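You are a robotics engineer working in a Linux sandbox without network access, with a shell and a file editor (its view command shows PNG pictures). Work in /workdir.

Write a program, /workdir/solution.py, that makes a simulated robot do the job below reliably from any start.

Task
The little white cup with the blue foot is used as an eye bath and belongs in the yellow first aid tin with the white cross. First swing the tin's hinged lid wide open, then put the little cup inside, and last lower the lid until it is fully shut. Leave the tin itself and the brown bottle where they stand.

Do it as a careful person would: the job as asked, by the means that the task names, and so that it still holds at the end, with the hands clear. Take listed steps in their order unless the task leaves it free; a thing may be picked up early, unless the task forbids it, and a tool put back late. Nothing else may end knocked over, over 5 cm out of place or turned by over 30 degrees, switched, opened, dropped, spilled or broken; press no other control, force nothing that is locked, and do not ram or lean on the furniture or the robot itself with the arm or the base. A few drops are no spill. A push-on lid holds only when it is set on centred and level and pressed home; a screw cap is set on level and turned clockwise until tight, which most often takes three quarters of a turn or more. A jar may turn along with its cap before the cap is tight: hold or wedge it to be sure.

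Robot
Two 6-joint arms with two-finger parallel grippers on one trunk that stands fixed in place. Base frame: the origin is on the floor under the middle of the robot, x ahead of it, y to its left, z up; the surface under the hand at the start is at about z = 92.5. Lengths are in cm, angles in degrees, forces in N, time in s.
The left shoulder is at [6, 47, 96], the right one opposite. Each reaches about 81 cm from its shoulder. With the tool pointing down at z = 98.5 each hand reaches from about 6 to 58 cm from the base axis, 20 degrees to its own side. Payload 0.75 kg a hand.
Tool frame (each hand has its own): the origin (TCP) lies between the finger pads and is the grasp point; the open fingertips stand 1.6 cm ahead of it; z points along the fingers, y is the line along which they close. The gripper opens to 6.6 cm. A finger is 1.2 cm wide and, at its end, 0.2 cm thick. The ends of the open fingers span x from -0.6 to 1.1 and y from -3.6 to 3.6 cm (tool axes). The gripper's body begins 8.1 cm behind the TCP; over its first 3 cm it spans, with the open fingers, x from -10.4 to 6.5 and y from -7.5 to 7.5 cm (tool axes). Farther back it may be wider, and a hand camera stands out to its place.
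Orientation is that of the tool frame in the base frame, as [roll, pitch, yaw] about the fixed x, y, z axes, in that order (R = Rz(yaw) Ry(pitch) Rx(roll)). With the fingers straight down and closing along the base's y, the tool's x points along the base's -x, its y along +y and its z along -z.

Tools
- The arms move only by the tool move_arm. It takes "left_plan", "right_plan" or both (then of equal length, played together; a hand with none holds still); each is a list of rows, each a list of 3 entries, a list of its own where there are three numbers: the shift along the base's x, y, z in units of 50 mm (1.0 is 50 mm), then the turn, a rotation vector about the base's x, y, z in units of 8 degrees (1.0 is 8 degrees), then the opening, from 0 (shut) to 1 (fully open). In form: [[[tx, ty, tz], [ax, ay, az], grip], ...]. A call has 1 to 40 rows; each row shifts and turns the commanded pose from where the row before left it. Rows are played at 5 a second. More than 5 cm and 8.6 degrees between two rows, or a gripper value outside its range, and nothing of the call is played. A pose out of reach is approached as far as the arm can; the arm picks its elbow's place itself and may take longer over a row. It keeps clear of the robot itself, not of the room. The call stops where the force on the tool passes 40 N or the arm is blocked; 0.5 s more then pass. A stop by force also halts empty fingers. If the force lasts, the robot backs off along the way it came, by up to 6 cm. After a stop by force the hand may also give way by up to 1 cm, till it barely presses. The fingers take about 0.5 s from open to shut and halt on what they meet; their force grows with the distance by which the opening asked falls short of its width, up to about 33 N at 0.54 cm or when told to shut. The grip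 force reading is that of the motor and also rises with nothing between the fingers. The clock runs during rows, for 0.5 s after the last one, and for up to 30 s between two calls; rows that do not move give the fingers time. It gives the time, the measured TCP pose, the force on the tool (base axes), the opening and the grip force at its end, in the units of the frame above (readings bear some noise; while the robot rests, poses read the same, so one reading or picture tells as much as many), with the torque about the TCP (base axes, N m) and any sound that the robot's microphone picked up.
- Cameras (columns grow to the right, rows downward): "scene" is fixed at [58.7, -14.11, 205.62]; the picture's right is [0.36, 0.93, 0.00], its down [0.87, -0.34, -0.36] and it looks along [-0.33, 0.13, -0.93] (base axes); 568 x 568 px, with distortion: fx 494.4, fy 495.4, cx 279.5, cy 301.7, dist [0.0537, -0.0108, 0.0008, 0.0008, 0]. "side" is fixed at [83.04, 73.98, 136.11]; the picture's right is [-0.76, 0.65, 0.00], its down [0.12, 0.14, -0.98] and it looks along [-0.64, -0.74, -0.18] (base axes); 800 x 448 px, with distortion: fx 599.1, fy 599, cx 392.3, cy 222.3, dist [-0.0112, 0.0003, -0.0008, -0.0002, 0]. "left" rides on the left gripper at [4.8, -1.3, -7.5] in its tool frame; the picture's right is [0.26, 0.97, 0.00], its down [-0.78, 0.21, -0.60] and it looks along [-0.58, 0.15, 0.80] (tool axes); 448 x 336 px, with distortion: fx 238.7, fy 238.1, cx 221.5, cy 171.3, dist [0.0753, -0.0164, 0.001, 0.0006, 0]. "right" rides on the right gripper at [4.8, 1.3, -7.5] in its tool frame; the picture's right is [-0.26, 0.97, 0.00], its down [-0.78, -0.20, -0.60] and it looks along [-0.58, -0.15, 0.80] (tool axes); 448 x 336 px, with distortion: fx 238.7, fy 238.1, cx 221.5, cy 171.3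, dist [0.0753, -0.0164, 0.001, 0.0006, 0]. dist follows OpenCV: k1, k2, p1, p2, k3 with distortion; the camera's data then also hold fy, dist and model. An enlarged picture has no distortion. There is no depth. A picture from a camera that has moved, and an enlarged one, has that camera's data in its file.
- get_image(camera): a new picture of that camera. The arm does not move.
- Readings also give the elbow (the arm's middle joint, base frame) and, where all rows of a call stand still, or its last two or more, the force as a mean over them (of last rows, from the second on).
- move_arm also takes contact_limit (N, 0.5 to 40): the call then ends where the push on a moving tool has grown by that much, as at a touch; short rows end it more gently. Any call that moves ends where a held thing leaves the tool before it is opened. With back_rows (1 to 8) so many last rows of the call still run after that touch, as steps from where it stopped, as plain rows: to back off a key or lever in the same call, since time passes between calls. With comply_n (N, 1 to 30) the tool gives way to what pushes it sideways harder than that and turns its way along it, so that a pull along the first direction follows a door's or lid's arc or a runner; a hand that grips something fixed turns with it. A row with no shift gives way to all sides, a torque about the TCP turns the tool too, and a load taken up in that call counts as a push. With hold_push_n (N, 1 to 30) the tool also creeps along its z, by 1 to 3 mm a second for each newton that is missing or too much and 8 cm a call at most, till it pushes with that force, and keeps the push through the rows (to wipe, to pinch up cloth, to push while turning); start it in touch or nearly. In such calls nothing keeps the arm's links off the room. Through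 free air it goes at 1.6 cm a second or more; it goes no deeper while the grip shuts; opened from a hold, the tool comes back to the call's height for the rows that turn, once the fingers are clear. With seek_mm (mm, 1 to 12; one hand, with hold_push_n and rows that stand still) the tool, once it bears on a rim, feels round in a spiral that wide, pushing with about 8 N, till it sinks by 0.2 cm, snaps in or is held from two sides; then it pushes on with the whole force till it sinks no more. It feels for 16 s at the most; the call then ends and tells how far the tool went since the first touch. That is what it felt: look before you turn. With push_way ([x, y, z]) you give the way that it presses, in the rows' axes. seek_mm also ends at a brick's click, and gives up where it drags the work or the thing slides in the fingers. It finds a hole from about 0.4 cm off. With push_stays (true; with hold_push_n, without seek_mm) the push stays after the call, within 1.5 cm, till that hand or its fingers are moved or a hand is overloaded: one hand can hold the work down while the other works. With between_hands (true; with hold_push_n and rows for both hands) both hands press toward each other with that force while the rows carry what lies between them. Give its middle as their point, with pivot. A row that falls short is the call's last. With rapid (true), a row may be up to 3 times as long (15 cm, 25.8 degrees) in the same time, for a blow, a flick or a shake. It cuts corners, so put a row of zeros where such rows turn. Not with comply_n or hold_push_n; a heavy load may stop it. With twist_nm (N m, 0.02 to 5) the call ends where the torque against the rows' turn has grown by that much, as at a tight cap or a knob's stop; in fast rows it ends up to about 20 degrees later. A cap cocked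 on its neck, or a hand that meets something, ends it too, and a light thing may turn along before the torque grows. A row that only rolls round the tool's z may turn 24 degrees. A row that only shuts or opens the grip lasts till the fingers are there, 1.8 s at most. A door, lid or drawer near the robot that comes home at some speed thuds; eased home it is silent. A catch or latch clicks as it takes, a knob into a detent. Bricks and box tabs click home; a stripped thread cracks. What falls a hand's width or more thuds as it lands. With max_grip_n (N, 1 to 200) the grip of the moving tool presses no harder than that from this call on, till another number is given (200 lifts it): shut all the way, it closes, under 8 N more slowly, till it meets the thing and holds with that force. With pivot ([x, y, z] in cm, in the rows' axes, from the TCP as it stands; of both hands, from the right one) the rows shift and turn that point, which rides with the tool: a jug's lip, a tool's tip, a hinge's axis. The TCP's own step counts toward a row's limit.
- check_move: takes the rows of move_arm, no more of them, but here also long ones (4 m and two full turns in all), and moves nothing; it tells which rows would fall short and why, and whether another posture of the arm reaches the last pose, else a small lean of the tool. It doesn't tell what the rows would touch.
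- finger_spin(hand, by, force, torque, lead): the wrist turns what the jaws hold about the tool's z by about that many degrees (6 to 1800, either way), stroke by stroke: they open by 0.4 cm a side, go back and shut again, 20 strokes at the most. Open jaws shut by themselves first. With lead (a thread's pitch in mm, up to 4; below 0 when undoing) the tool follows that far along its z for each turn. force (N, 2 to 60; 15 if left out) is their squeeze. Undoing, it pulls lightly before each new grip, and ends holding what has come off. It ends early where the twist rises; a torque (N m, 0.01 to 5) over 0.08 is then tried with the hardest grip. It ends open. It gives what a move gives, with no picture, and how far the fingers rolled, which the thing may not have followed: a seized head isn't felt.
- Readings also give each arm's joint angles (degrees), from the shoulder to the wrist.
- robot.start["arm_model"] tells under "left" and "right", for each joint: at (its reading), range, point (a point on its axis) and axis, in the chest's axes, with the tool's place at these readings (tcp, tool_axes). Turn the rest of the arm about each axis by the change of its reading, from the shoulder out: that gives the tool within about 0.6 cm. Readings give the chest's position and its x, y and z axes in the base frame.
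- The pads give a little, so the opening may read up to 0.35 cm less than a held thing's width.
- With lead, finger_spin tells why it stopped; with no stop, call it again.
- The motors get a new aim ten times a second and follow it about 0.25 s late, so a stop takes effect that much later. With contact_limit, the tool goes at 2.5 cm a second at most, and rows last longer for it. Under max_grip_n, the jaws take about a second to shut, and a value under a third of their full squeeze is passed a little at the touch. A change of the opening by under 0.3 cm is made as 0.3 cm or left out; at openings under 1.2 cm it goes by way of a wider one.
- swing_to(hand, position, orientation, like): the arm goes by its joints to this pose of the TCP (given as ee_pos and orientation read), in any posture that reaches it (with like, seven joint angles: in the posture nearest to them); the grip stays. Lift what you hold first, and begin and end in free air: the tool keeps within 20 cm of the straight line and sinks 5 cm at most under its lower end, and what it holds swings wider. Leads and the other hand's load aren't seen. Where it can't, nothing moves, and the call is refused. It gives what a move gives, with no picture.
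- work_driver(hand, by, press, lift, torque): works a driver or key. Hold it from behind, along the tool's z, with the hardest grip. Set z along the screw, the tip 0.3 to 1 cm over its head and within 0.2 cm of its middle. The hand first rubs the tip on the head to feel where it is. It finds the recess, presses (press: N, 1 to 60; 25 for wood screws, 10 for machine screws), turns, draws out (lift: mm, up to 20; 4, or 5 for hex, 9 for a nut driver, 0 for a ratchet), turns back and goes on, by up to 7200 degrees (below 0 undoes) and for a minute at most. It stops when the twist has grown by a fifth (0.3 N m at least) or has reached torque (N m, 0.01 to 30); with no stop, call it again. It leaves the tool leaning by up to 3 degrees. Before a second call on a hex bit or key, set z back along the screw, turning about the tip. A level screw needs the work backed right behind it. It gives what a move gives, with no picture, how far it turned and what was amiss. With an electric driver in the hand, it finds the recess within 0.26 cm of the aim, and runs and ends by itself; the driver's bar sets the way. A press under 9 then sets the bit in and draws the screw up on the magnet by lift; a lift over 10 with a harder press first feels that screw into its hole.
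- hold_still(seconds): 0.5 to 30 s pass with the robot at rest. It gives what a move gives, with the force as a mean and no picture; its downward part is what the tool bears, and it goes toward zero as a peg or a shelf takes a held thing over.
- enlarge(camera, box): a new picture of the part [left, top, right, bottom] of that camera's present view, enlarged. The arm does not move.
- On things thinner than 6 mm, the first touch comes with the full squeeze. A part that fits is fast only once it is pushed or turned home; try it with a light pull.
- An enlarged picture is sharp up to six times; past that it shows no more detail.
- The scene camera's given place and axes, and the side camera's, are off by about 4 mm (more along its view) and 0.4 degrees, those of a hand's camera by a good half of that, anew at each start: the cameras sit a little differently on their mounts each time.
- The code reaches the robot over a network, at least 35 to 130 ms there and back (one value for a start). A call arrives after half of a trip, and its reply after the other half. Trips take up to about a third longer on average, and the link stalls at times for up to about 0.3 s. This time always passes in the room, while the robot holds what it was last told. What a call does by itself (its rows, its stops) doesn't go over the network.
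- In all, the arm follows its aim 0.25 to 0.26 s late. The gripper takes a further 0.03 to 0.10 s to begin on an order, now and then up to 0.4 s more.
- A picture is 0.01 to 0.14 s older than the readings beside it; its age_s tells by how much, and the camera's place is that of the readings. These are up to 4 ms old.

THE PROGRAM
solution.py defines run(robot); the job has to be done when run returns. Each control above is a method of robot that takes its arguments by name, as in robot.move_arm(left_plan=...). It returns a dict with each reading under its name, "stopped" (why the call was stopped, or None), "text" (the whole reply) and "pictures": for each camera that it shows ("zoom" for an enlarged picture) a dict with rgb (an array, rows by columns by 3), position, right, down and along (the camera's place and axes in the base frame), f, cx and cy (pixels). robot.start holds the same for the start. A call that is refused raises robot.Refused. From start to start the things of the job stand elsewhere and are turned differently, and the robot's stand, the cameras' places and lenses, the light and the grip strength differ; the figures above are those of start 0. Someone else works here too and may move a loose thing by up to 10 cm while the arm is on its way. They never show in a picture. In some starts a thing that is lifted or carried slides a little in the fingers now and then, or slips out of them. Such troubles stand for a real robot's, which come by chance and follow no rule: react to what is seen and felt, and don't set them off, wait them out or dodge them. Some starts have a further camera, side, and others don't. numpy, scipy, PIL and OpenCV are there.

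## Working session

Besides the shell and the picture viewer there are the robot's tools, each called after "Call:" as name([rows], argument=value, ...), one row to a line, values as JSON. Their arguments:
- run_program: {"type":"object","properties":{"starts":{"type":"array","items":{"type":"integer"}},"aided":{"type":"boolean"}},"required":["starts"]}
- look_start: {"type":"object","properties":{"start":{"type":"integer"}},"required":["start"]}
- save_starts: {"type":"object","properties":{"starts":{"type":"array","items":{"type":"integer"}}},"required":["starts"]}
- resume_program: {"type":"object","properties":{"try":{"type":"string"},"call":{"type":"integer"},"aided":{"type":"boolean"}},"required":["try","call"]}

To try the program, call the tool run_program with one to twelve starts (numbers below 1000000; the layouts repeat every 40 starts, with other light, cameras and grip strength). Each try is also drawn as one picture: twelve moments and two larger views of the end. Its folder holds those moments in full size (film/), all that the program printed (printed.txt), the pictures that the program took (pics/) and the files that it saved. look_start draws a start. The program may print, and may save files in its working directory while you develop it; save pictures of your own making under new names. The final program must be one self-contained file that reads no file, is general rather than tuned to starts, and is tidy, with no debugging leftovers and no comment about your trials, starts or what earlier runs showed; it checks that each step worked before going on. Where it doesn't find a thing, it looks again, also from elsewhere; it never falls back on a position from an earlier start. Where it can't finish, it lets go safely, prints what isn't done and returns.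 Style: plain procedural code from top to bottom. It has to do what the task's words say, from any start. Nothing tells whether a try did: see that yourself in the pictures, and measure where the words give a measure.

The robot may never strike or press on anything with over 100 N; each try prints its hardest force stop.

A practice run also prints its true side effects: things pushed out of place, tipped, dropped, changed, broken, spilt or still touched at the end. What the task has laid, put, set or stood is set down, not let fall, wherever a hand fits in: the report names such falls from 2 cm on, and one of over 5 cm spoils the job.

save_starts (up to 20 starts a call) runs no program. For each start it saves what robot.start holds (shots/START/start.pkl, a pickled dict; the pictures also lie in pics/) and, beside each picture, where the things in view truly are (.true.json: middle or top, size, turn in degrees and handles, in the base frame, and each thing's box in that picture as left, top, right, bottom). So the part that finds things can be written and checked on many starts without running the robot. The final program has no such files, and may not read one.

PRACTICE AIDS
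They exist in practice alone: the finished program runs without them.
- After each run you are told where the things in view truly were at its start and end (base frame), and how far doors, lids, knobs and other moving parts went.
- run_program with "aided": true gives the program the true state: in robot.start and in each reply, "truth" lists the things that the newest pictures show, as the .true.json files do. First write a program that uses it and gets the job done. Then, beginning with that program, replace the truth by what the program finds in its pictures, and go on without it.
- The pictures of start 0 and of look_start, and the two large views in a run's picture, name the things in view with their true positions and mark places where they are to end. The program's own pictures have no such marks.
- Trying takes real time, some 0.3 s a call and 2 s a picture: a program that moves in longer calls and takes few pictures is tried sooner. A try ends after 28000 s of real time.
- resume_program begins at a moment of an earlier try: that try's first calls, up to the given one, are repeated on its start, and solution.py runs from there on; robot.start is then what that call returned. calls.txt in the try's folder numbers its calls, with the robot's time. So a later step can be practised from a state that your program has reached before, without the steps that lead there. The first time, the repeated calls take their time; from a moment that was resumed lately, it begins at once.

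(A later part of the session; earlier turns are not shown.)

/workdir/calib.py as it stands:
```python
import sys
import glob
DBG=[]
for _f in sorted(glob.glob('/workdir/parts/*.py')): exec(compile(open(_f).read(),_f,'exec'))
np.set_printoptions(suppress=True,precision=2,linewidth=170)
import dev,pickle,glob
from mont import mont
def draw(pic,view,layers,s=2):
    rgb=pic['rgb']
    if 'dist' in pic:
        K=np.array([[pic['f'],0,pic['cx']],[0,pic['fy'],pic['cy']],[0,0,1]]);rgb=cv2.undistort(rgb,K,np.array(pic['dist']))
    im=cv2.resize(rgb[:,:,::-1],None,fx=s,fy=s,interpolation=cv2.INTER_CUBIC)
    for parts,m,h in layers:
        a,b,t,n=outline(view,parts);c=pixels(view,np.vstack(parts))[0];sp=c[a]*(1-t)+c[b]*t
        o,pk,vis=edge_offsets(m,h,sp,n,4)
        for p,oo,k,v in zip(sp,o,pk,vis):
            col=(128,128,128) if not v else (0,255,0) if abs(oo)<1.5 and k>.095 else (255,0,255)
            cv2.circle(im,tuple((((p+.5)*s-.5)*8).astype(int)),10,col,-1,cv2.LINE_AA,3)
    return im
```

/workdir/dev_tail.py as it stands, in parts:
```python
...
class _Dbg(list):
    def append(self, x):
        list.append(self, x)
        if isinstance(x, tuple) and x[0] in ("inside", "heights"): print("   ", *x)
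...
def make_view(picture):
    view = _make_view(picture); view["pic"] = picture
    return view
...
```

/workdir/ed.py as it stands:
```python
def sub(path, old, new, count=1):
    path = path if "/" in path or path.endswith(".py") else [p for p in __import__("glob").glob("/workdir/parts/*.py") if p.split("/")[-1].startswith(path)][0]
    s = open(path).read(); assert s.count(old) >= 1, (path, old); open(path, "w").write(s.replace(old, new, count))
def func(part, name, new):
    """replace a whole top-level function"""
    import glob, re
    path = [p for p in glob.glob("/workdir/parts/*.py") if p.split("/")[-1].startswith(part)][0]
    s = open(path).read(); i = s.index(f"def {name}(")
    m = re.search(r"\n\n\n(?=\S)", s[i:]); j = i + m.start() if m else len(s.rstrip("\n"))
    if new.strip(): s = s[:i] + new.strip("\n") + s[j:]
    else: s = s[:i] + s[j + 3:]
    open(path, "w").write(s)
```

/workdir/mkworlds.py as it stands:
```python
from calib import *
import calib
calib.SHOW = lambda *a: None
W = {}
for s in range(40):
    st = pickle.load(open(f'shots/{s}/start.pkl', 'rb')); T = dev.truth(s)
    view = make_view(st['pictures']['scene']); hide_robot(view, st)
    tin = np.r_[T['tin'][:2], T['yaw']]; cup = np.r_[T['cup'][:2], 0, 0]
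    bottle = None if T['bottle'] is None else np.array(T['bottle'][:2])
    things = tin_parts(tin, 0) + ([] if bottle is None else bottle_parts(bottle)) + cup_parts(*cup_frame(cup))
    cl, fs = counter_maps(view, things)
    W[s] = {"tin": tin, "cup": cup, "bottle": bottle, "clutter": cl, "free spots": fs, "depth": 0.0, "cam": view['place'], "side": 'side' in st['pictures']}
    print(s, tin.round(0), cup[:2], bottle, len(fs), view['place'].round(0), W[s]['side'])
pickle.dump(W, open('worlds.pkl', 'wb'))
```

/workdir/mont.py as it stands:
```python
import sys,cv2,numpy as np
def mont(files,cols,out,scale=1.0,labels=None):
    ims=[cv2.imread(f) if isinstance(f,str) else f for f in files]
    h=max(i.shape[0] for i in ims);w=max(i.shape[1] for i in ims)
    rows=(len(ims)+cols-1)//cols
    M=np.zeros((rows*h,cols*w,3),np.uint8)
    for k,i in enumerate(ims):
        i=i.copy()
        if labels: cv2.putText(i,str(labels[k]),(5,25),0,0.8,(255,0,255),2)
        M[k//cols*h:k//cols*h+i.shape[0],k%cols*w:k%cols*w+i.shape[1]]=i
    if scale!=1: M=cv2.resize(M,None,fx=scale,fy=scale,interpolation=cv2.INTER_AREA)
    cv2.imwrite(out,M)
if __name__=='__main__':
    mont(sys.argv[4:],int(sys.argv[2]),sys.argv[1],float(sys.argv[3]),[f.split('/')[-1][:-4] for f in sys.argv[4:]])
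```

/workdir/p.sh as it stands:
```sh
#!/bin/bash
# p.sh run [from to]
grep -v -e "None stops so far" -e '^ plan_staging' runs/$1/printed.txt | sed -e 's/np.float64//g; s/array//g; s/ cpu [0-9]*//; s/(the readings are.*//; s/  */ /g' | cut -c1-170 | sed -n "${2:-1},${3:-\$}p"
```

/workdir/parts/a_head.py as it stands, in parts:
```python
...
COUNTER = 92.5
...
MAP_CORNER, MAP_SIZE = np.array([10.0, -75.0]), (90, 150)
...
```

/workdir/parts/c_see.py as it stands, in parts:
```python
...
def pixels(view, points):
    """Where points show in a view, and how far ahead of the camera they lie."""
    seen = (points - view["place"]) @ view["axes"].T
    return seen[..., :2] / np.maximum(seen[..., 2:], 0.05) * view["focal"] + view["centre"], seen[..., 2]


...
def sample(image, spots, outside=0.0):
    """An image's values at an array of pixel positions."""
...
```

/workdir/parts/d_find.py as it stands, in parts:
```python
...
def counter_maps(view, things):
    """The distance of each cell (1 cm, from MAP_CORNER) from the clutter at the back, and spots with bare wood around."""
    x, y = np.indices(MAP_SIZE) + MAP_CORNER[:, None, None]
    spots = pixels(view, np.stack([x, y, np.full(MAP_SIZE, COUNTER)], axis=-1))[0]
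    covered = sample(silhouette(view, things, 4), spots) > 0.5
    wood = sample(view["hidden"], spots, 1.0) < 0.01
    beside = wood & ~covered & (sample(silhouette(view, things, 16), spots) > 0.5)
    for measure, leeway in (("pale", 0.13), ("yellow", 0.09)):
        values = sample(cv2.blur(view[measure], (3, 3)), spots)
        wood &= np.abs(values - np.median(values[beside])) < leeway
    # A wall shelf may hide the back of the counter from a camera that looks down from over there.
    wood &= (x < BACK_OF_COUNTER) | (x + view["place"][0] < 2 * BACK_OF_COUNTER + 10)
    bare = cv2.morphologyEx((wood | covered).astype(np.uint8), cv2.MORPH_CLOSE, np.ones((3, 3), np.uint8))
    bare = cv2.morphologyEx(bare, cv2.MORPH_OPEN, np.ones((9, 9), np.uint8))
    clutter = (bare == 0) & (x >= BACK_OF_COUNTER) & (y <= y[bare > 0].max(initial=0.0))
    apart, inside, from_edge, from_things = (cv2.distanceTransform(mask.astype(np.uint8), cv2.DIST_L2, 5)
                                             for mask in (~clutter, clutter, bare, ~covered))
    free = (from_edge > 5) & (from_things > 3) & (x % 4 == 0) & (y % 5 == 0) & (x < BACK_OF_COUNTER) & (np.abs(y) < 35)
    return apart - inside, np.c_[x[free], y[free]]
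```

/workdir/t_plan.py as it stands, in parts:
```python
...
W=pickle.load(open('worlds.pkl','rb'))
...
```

View /workdir/v/m.png

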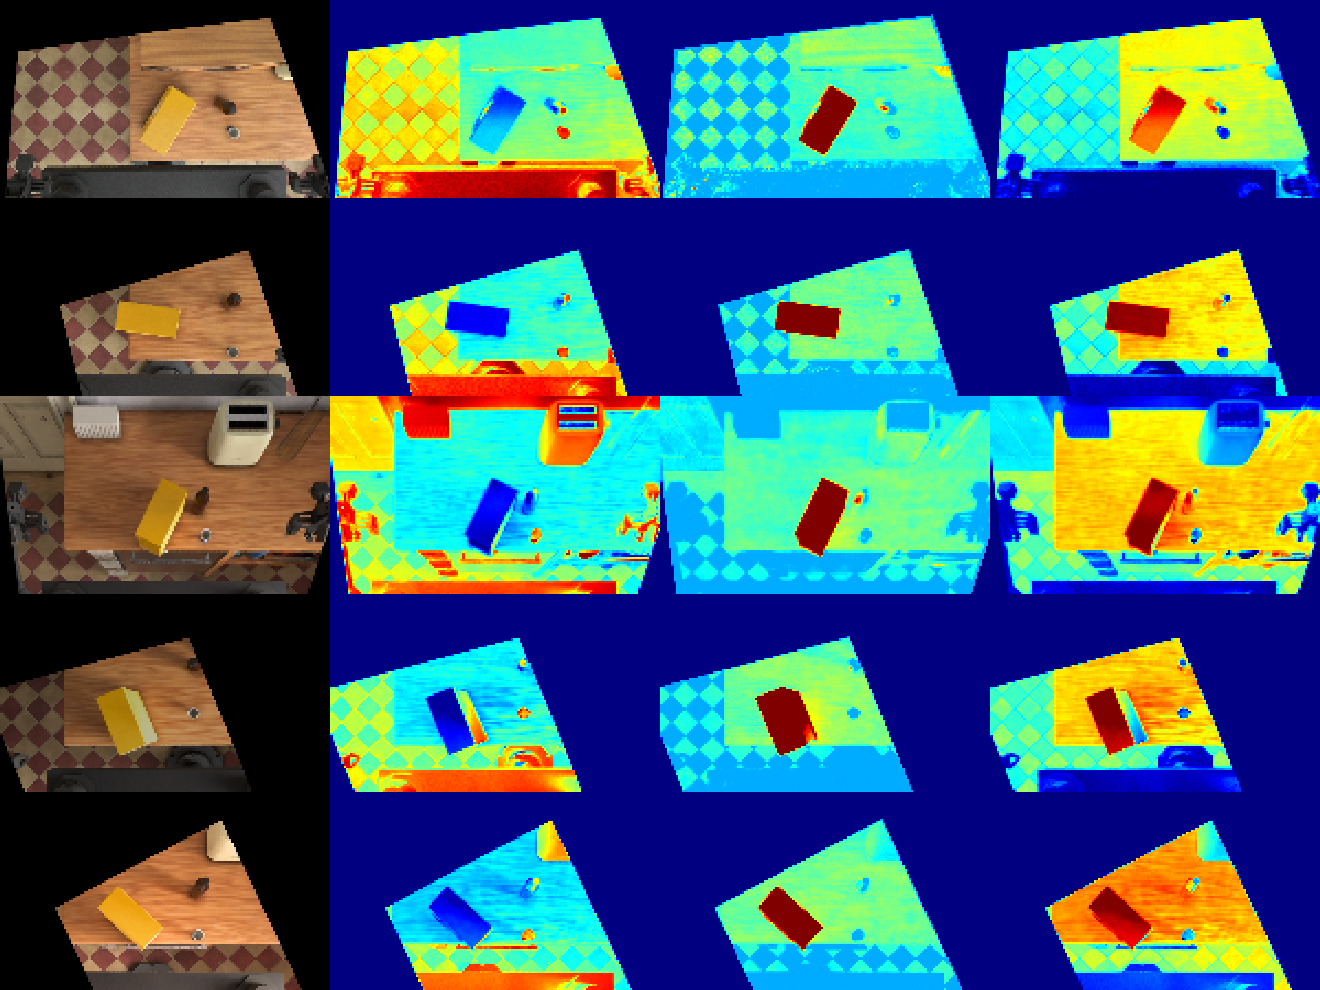

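```bash
cd /workdir; python3 - <<'EOF'
from ed import *
sub("d", """    for measure, leeway in (("pale", 0.13), ("yellow", 0.09)):
        values = sample(cv2.blur(view[measure], (3, 3)), spots)
        wood &= np.abs(values - np.median(values[beside])) < leeway
""", """    warm = sample(cv2.blur(view["warm"], (3, 3)), spots)
    wood &= warm > np.median(warm[beside]) - 0.1
""")
sub("d", "(x % 4 == 0) & (y % 5 == 0)", "(x % 3 == 0) & (y % 4 == 0)")
EOF
export OMP_NUM_THREADS=1; python3 mkworlds.py > /dev/null; cat > t_map2.py <<'EOF'
from t_plan import *
ims=[]
for s in range(40):
    st=pickle.load(open(f'shots/{s}/start.pkl','rb')); view=make_view(st['pictures']['scene'])
    x, y = np.indices(MAP_SIZE) + MAP_CORNER[:, None, None]
    spots = pixels(view, np.stack([x, y, np.full(MAP_SIZE, COUNTER)], axis=-1))[0]
    im=cv2.remap(draw(st['pictures']['scene'],view,[],1),spots.astype(np.float32),None,cv2.INTER_LINEAR)
    im[W[s]['clutter']<0,1]=160
    for p in (W[s]['free spots']-MAP_CORNER).astype(int): im[p[0],p[1]]=(255,0,0)
    ims.append(cv2.resize(im[:80,15:130][::-1,::-1],None,fx=2.4,fy=2.4,interpolation=cv2.INTER_NEAREST))
mont(ims,5,'v/m.png',1.0,list(range(40)))
EOF
python3 t_map2.py
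```

```text
(no output)
```

View /workdir/v/m.png

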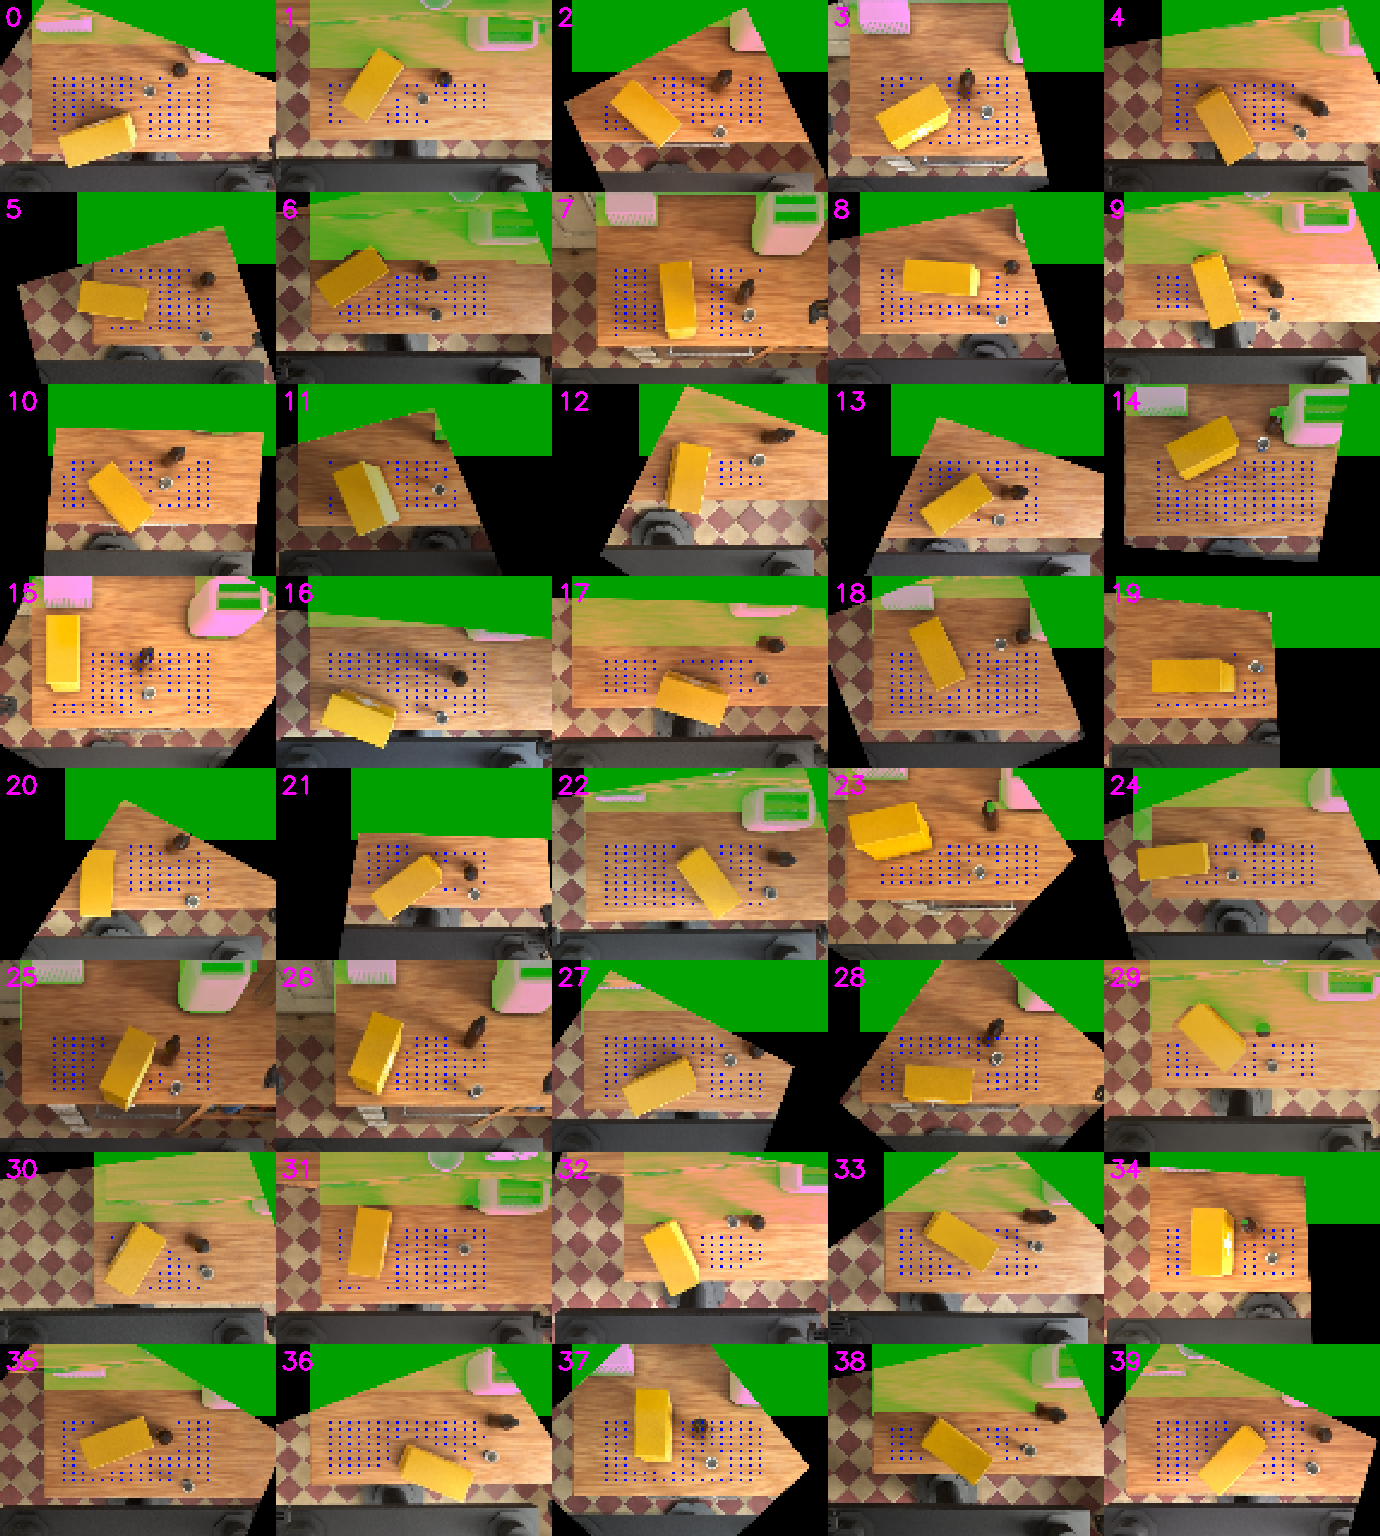

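```bash
cd /workdir; ./p.sh 011_start19 | grep -n -A40 "plan_shutting" | head -70; ./p.sh 011_start24 | grep -A22 "plan_shutting" | head -50
```

```text
153: plan_shutting t=321.2 #241 +0 cost 1.6 ('left', (1.6460911874469082), ([-10. , -96.27, 0.2 , -18.61, 30.34]))
154- travel t=335.2 #243 +2 left off 0.20 at [ 55.81 30.14 118.48] hpr(-96,0,-19)
155- FIT 32 tin [-4.54 0.58 -0.2 0.04 -0.13 -0. 95.84] share 0.74 23/30 sd [1.9 2.3 2.1 1. 1.1 0.9 1.4] #244
156-shut_lid RAISED the hand camera doesn't show the tin where it was seen t=335.2 #244 
157-Trouble: the hand camera doesn't show the tin where it was seen
158- creep t=337.6 #245 +1 off 0.10 at [ 55.95 30.22 118.6 ] hpr(-96,0,-18)
159- travel t=345.4 #247 +2 left off 0.11 at [ 30.02 47.03 115.81] hpr(-169,89,-169)
160- FIT 33 find [ 46.82 11.75 180.77 95.91 0. -0. -0. ] share 0.86 146/169 sd [0.2 0.2 0.2 0.4 0.1 0.1 0.1] #248
161-survey t=345.4 #248 +2 tin [ 46.82 11.75 180.77] lid 95.9 cup None inside True bottle [ 51.37 -22.9 ] spots 20
162: plan_shutting t=345.4 #248 +0 cost 1.6 ('left', (1.6461263116362246), ([-10. , -96.59, 0. , -19.59, 30. ]))
163- travel t=358.2 #250 +2 left off 0.10 at [ 55.89 30.22 118.75] hpr(-97,-0,-20)
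164- FIT 34 tin [-4.53 0.56 -0.19 0.04 -0.12 0. 95.83] share 0.77 22/29 sd [1.9 2.2 2.1 1. 1.1 0.9 1.4] #251
165-shut_lid RAISED the hand camera doesn't show the tin where it was seen t=358.2 #251 
166-Trouble: the hand camera doesn't show the tin where it was seen
167- creep t=360.7 #252 +1 off 0.11 at [ 55.88 30.16 118.84] hpr(-97,-0,-20)
168- travel t=368.4 #254 +2 left off 0.13 at [ 30.02 47.03 115.81] hpr(-169,89,-169)
169- FIT 35 find [ 46.82 11.74 180.78 95.91 0. 0. -0. ] share 0.87 147/169 sd [0.2 0.2 0.2 0.4 0.1 0.1 0.1] #255
170-survey t=368.4 #255 +2 tin [ 46.82 11.74 180.78] lid 95.9 cup None inside True bottle [ 51.37 -22.9 ] spots 20
171: plan_shutting t=368.4 #255 +0 cost 1.6 ('left', (1.644548924941231), ([-10. , -96.52, 0. , -18.9 , 30. ]))
172- travel t=380.8 #257 +2 left off 0.14 at [ 55.32 30.4 118.59] hpr(-97,-0,-19)
173- FIT 36 tin [-4.54 0.67 -0.1 0.04 -0.09 0.01 95.8 ] share 0.73 24/32 sd [1.9 2.2 2.1 1. 1.1 0.9 1.4] #258
174-shut_lid RAISED the hand camera doesn't show the tin where it was seen t=380.8 #258 
175-Trouble: the hand camera doesn't show the tin where it was seen
176- creep t=383.3 #259 +1 off 0.06 at [ 55.31 30.47 118.73] hpr(-97,-0,-19)
177- travel t=390.8 #261 +2 left off 0.18 at [ 30.02 47.03 115.81] hpr(-169,89,-169)
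178- FIT 37 find [ 46.83 11.74 180.77 95.88 0. -0. -0. ] share 0.88 149/169 sd [0.2 0.2 0.2 0.4 0.1 0.1 0.1] #262
179-survey t=390.8 #262 +2 tin [ 46.83 11.74 180.77] lid 95.9 cup None inside True bottle [ 51.37 -22.9 ] spots 20
180: plan_shutting t=390.8 #262 +0 cost 1.6 ('left', (1.621459443849756), ([-10. , -96.53, 0.16, -17.26, 30.35]))
181- travel t=402.5 #264 +2 left off 0.27 at [ 55.74 30.24 118.56] hpr(-97,0,-17)
182- FIT 38 tin [-4.56 0.6 -0.22 0.05 -0.09 -0. 95.79] share 0.76 22/29 sd [1.9 2.4 2.1 1. 1.1 0.9 1.4] #265
183-shut_lid RAISED the hand camera doesn't show the tin where it was seen t=402.5 #265 
184-Trouble: the hand camera doesn't show the tin where it was seen
185- creep t=404.8 #266 +1 off 0.06 at [ 55.7 30.25 118.77] hpr(-96,-0,-17)
186- travel t=412.3 #268 +2 left off 0.20 at [ 30.02 47.03 115.81] hpr(-169,89,-169)
187- FIT 39 find [ 46.82 11.75 180.78 95.95 0. -0. -0. ] share 0.87 147/169 sd [0.2 0.2 0.2 0.4 0.1 0.1 0.1] #269
188-survey t=412.3 #269 +2 tin [ 46.82 11.75 180.78] lid 95.9 cup None inside True bottle [ 51.37 -22.9 ] spots 20
189: plan_shutting t=412.3 #269 +0 cost 1.6 ('left', (1.61648160121984), ([-10. , -96.57, 0.2 , -17.66, 30. ]))
190- travel t=424.1 #271 +2 left off 0.13 at [ 55.29 30.4 118.42] hpr(-97,0,-18)
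191- FIT 40 tin [-4.57 0.86 -0.07 0.02 -0.07 0.01 95.79] share 0.71 25/35 sd [1.9 2.1 2.1 1. 1.2 0.9 1.4] #272
192-shut_lid RAISED the hand camera doesn't show the tin where it was seen t=424.1 #272 
193-Trouble: the hand camera doesn't show the tin where it was seen
194- creep t=426.3 #273 +1 off 0.08 at [ 55.28 30.51 118.32] hpr(-96,-0,-17)
195- travel t=433.8 #275 +2 left off 0.16 at [ 30.02 47.03 115.81] hpr(-169,89,-169)
196- FIT 41 find [ 46.82 11.75 180.77 95.9 0. 0. -0. ] share 0.88 148/169 sd [0.2 0.2 0.2 0.4 0.1 0.1 0.1] #276
197-survey t=433.8 #276 +2 tin [ 46.82 11.75 180.77] lid 95.9 cup None inside True bottle [ 51.37 -22.9 ] spots 20
198: plan_shutting t=433.8 #276 +0 cost 1.6 ('left', (1.6092198908901267), ([-10. , -96.58, 0.36, -17.32, 30.35]))
199- travel t=445.0 #278 +2 left off 0.16 at [ 54.49 30.75 118.51] hpr(-97,0,-17)
200- FIT 42 tin [-4.51 0.94 0.24 0.12 -0.16 -0. 95.77] share 0.89 31/36 sd [1.8 2. 0.9 0.6 1. 0.8 1.4] #279
201- set_gap t=447.0 #280 +1 0.0
202- creep t=449.3 #283 +3 off 0.10 at [ 58.69 27.45 116.94] hpr(-97,0,-17)
203- FIT 43 tin [-4.73 1.01 0.14 0.23 -0.21 -0.07 96.21] share 0.30 12/40 sd [0.7 1. 0.6 0.3 0.4 0.3 1.3] #284
204- TRUE first aid tin lid (94.8,) #290
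205- TRUE first aid tin lid (87.1,) #291
206- TRUE first aid tin lid (62.0,) #295
207- TRUE first aid tin lid (40.3,) #298
208- TRUE first aid tin lid (15.6,) #301
209- TRUE first aid tin lid (13.0,) #302
210- TRUE first aid tin lid (9.3,) #304
211- TRUE first aid tin lid (7.8,) #305
212- TRUE first aid tin lid (6.1,) #306
213- TRUE first aid tin lid (4.3,) #307
214- TRUE first aid tin lid (1.9,) #308
215- TRUE first aid tin lid (0.2,) #309
216- TRUE first aid tin lid (-0.0,) #311
217- heights [109.38 109.36 109.37 109.36 109.36 109.36]
218- creep t=475.9 #319 +2 off 0.21 at [ 43.63 24.6 113.42] hpr(-97,30,-17)
219- creep t=477.8 #320 +1 off 0.26 at [ 43.37 24.58 115.57] hpr(-96,31,-17)
220-shut_lid t=477.8 #320 +42 
221- travel t=484.9 #322 +2 left off 0.20 at [ 30.02 47.03 115.81] hpr(-169,89,-169)
222- set_gap t=486.9 #323 +1 6.59
 plan_shutting t=179.1 #162 +0 cost 3.1 ('left', (3.0702346652942563), ([-10. , -85.34, 0. , 12.3 , 31.23]))
 travel t=191.0 #164 +2 left off 0.32 at [ 55.85 44.17 114.57] hpr(-85,-0,12)
 FIT 19 tin [ 0.95 1.15 -3.86 -0.16 -0.06 0.04 95.73] share 0.87 39/76 sd [2.8 1.6 2. 1. 0.3 1. 1.4] #165
 set_gap t=193.0 #166 +1 0.0
 creep t=196.0 #170 +4 off 0.12 at [ 61.63 39.74 116.91] hpr(-85,-0,12)
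 FIT 20 tin [ 0.94 1.14 -3.8 -0.17 -0.05 0.05 95.92] share 0.10 6/60 sd [0.9 1. 0.8 0.3 0.4 0.4 1.4] #171
 TRUE first aid tin lid (89.2,) #176
 TRUE first aid tin lid (63.7,) #180
 TRUE first aid tin lid (37.1,) #184
 TRUE first aid tin lid (9.1,) #188
 TRUE first aid tin lid (7.2,) #189
 TRUE first aid tin lid (5.1,) #190
 TRUE first aid tin lid (2.9,) #191
 TRUE first aid tin lid (0.8,) #192
 NOTE 219.1 stopped in row 1 (left hand): the force on the tool passed its limit at 40 N 
creep RAISED the left arm was stopped (stopped in row 1 (left hand): the force on the tool passed its limit at 40 N 
shut_lid RAISED the left arm was stopped (stopped in row 1 (left hand): the force on the tool passed its limit at 40 N 
Trouble: the left arm was stopped (stopped in row 1 (left hand): the force on the tool passed its limit at 40 N 
 creep t=221.8 #203 +2 off 0.10 at [ 47.72 33.56 115.57] hpr(-84,30,14)
 TRUE first aid tin lid (-0.0,) #204
 TRUE egg cup (52.9, 23.3, 102.5, 2) #204
 TRUE first aid tin (52.9, 24.0, 99.5, 0, -83.0) #204
 travel t=229.1 #205 +2 left off 0.20 at [ 30.04 46.97 115.8 ] hpr(166,90,166)
```

```bash
cd /workdir; python3 mont.py v/m.png 3 1.0 runs/011_start19/fit{32,43}*.png runs/011_start24/fit{19,20}*.png runs/011_start19/fit{28,30}*.png; ls runs/011_start19 | tr '\n' ' '
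```

```text
calls.txt film film.png fit01_find.png fit02_tin.png fit03_tin.png fit04_tin.png fit05_tin.png fit06_tin.png fit07_tin.png fit08_find.png fit09_cup.png fit10_cup.png fit11_cup.png fit12_grip.png fit13_grip.png fit14_tin.png fit15_grip.png fit16_tin.png fit17_grip.png fit18_tin.png fit19_find.png fit20_cup.png fit21_cup.png fit22_cup.png fit23_grip.png fit24_grip.png fit25_tin.png fit26_grip.png fit27_tin.png fit28_grip.png fit29_tin.png fit30_find.png fit31_tin.png fit32_tin.png fit33_find.png fit34_tin.png fit35_find.png fit36_tin.png fit37_find.png fit38_tin.png fit39_find.png fit40_tin.png fit41_find.png fit42_tin.png fit43_tin.png fit44_find.png fit45_tin.png log.pkl pics printed.txt solution.py 
```

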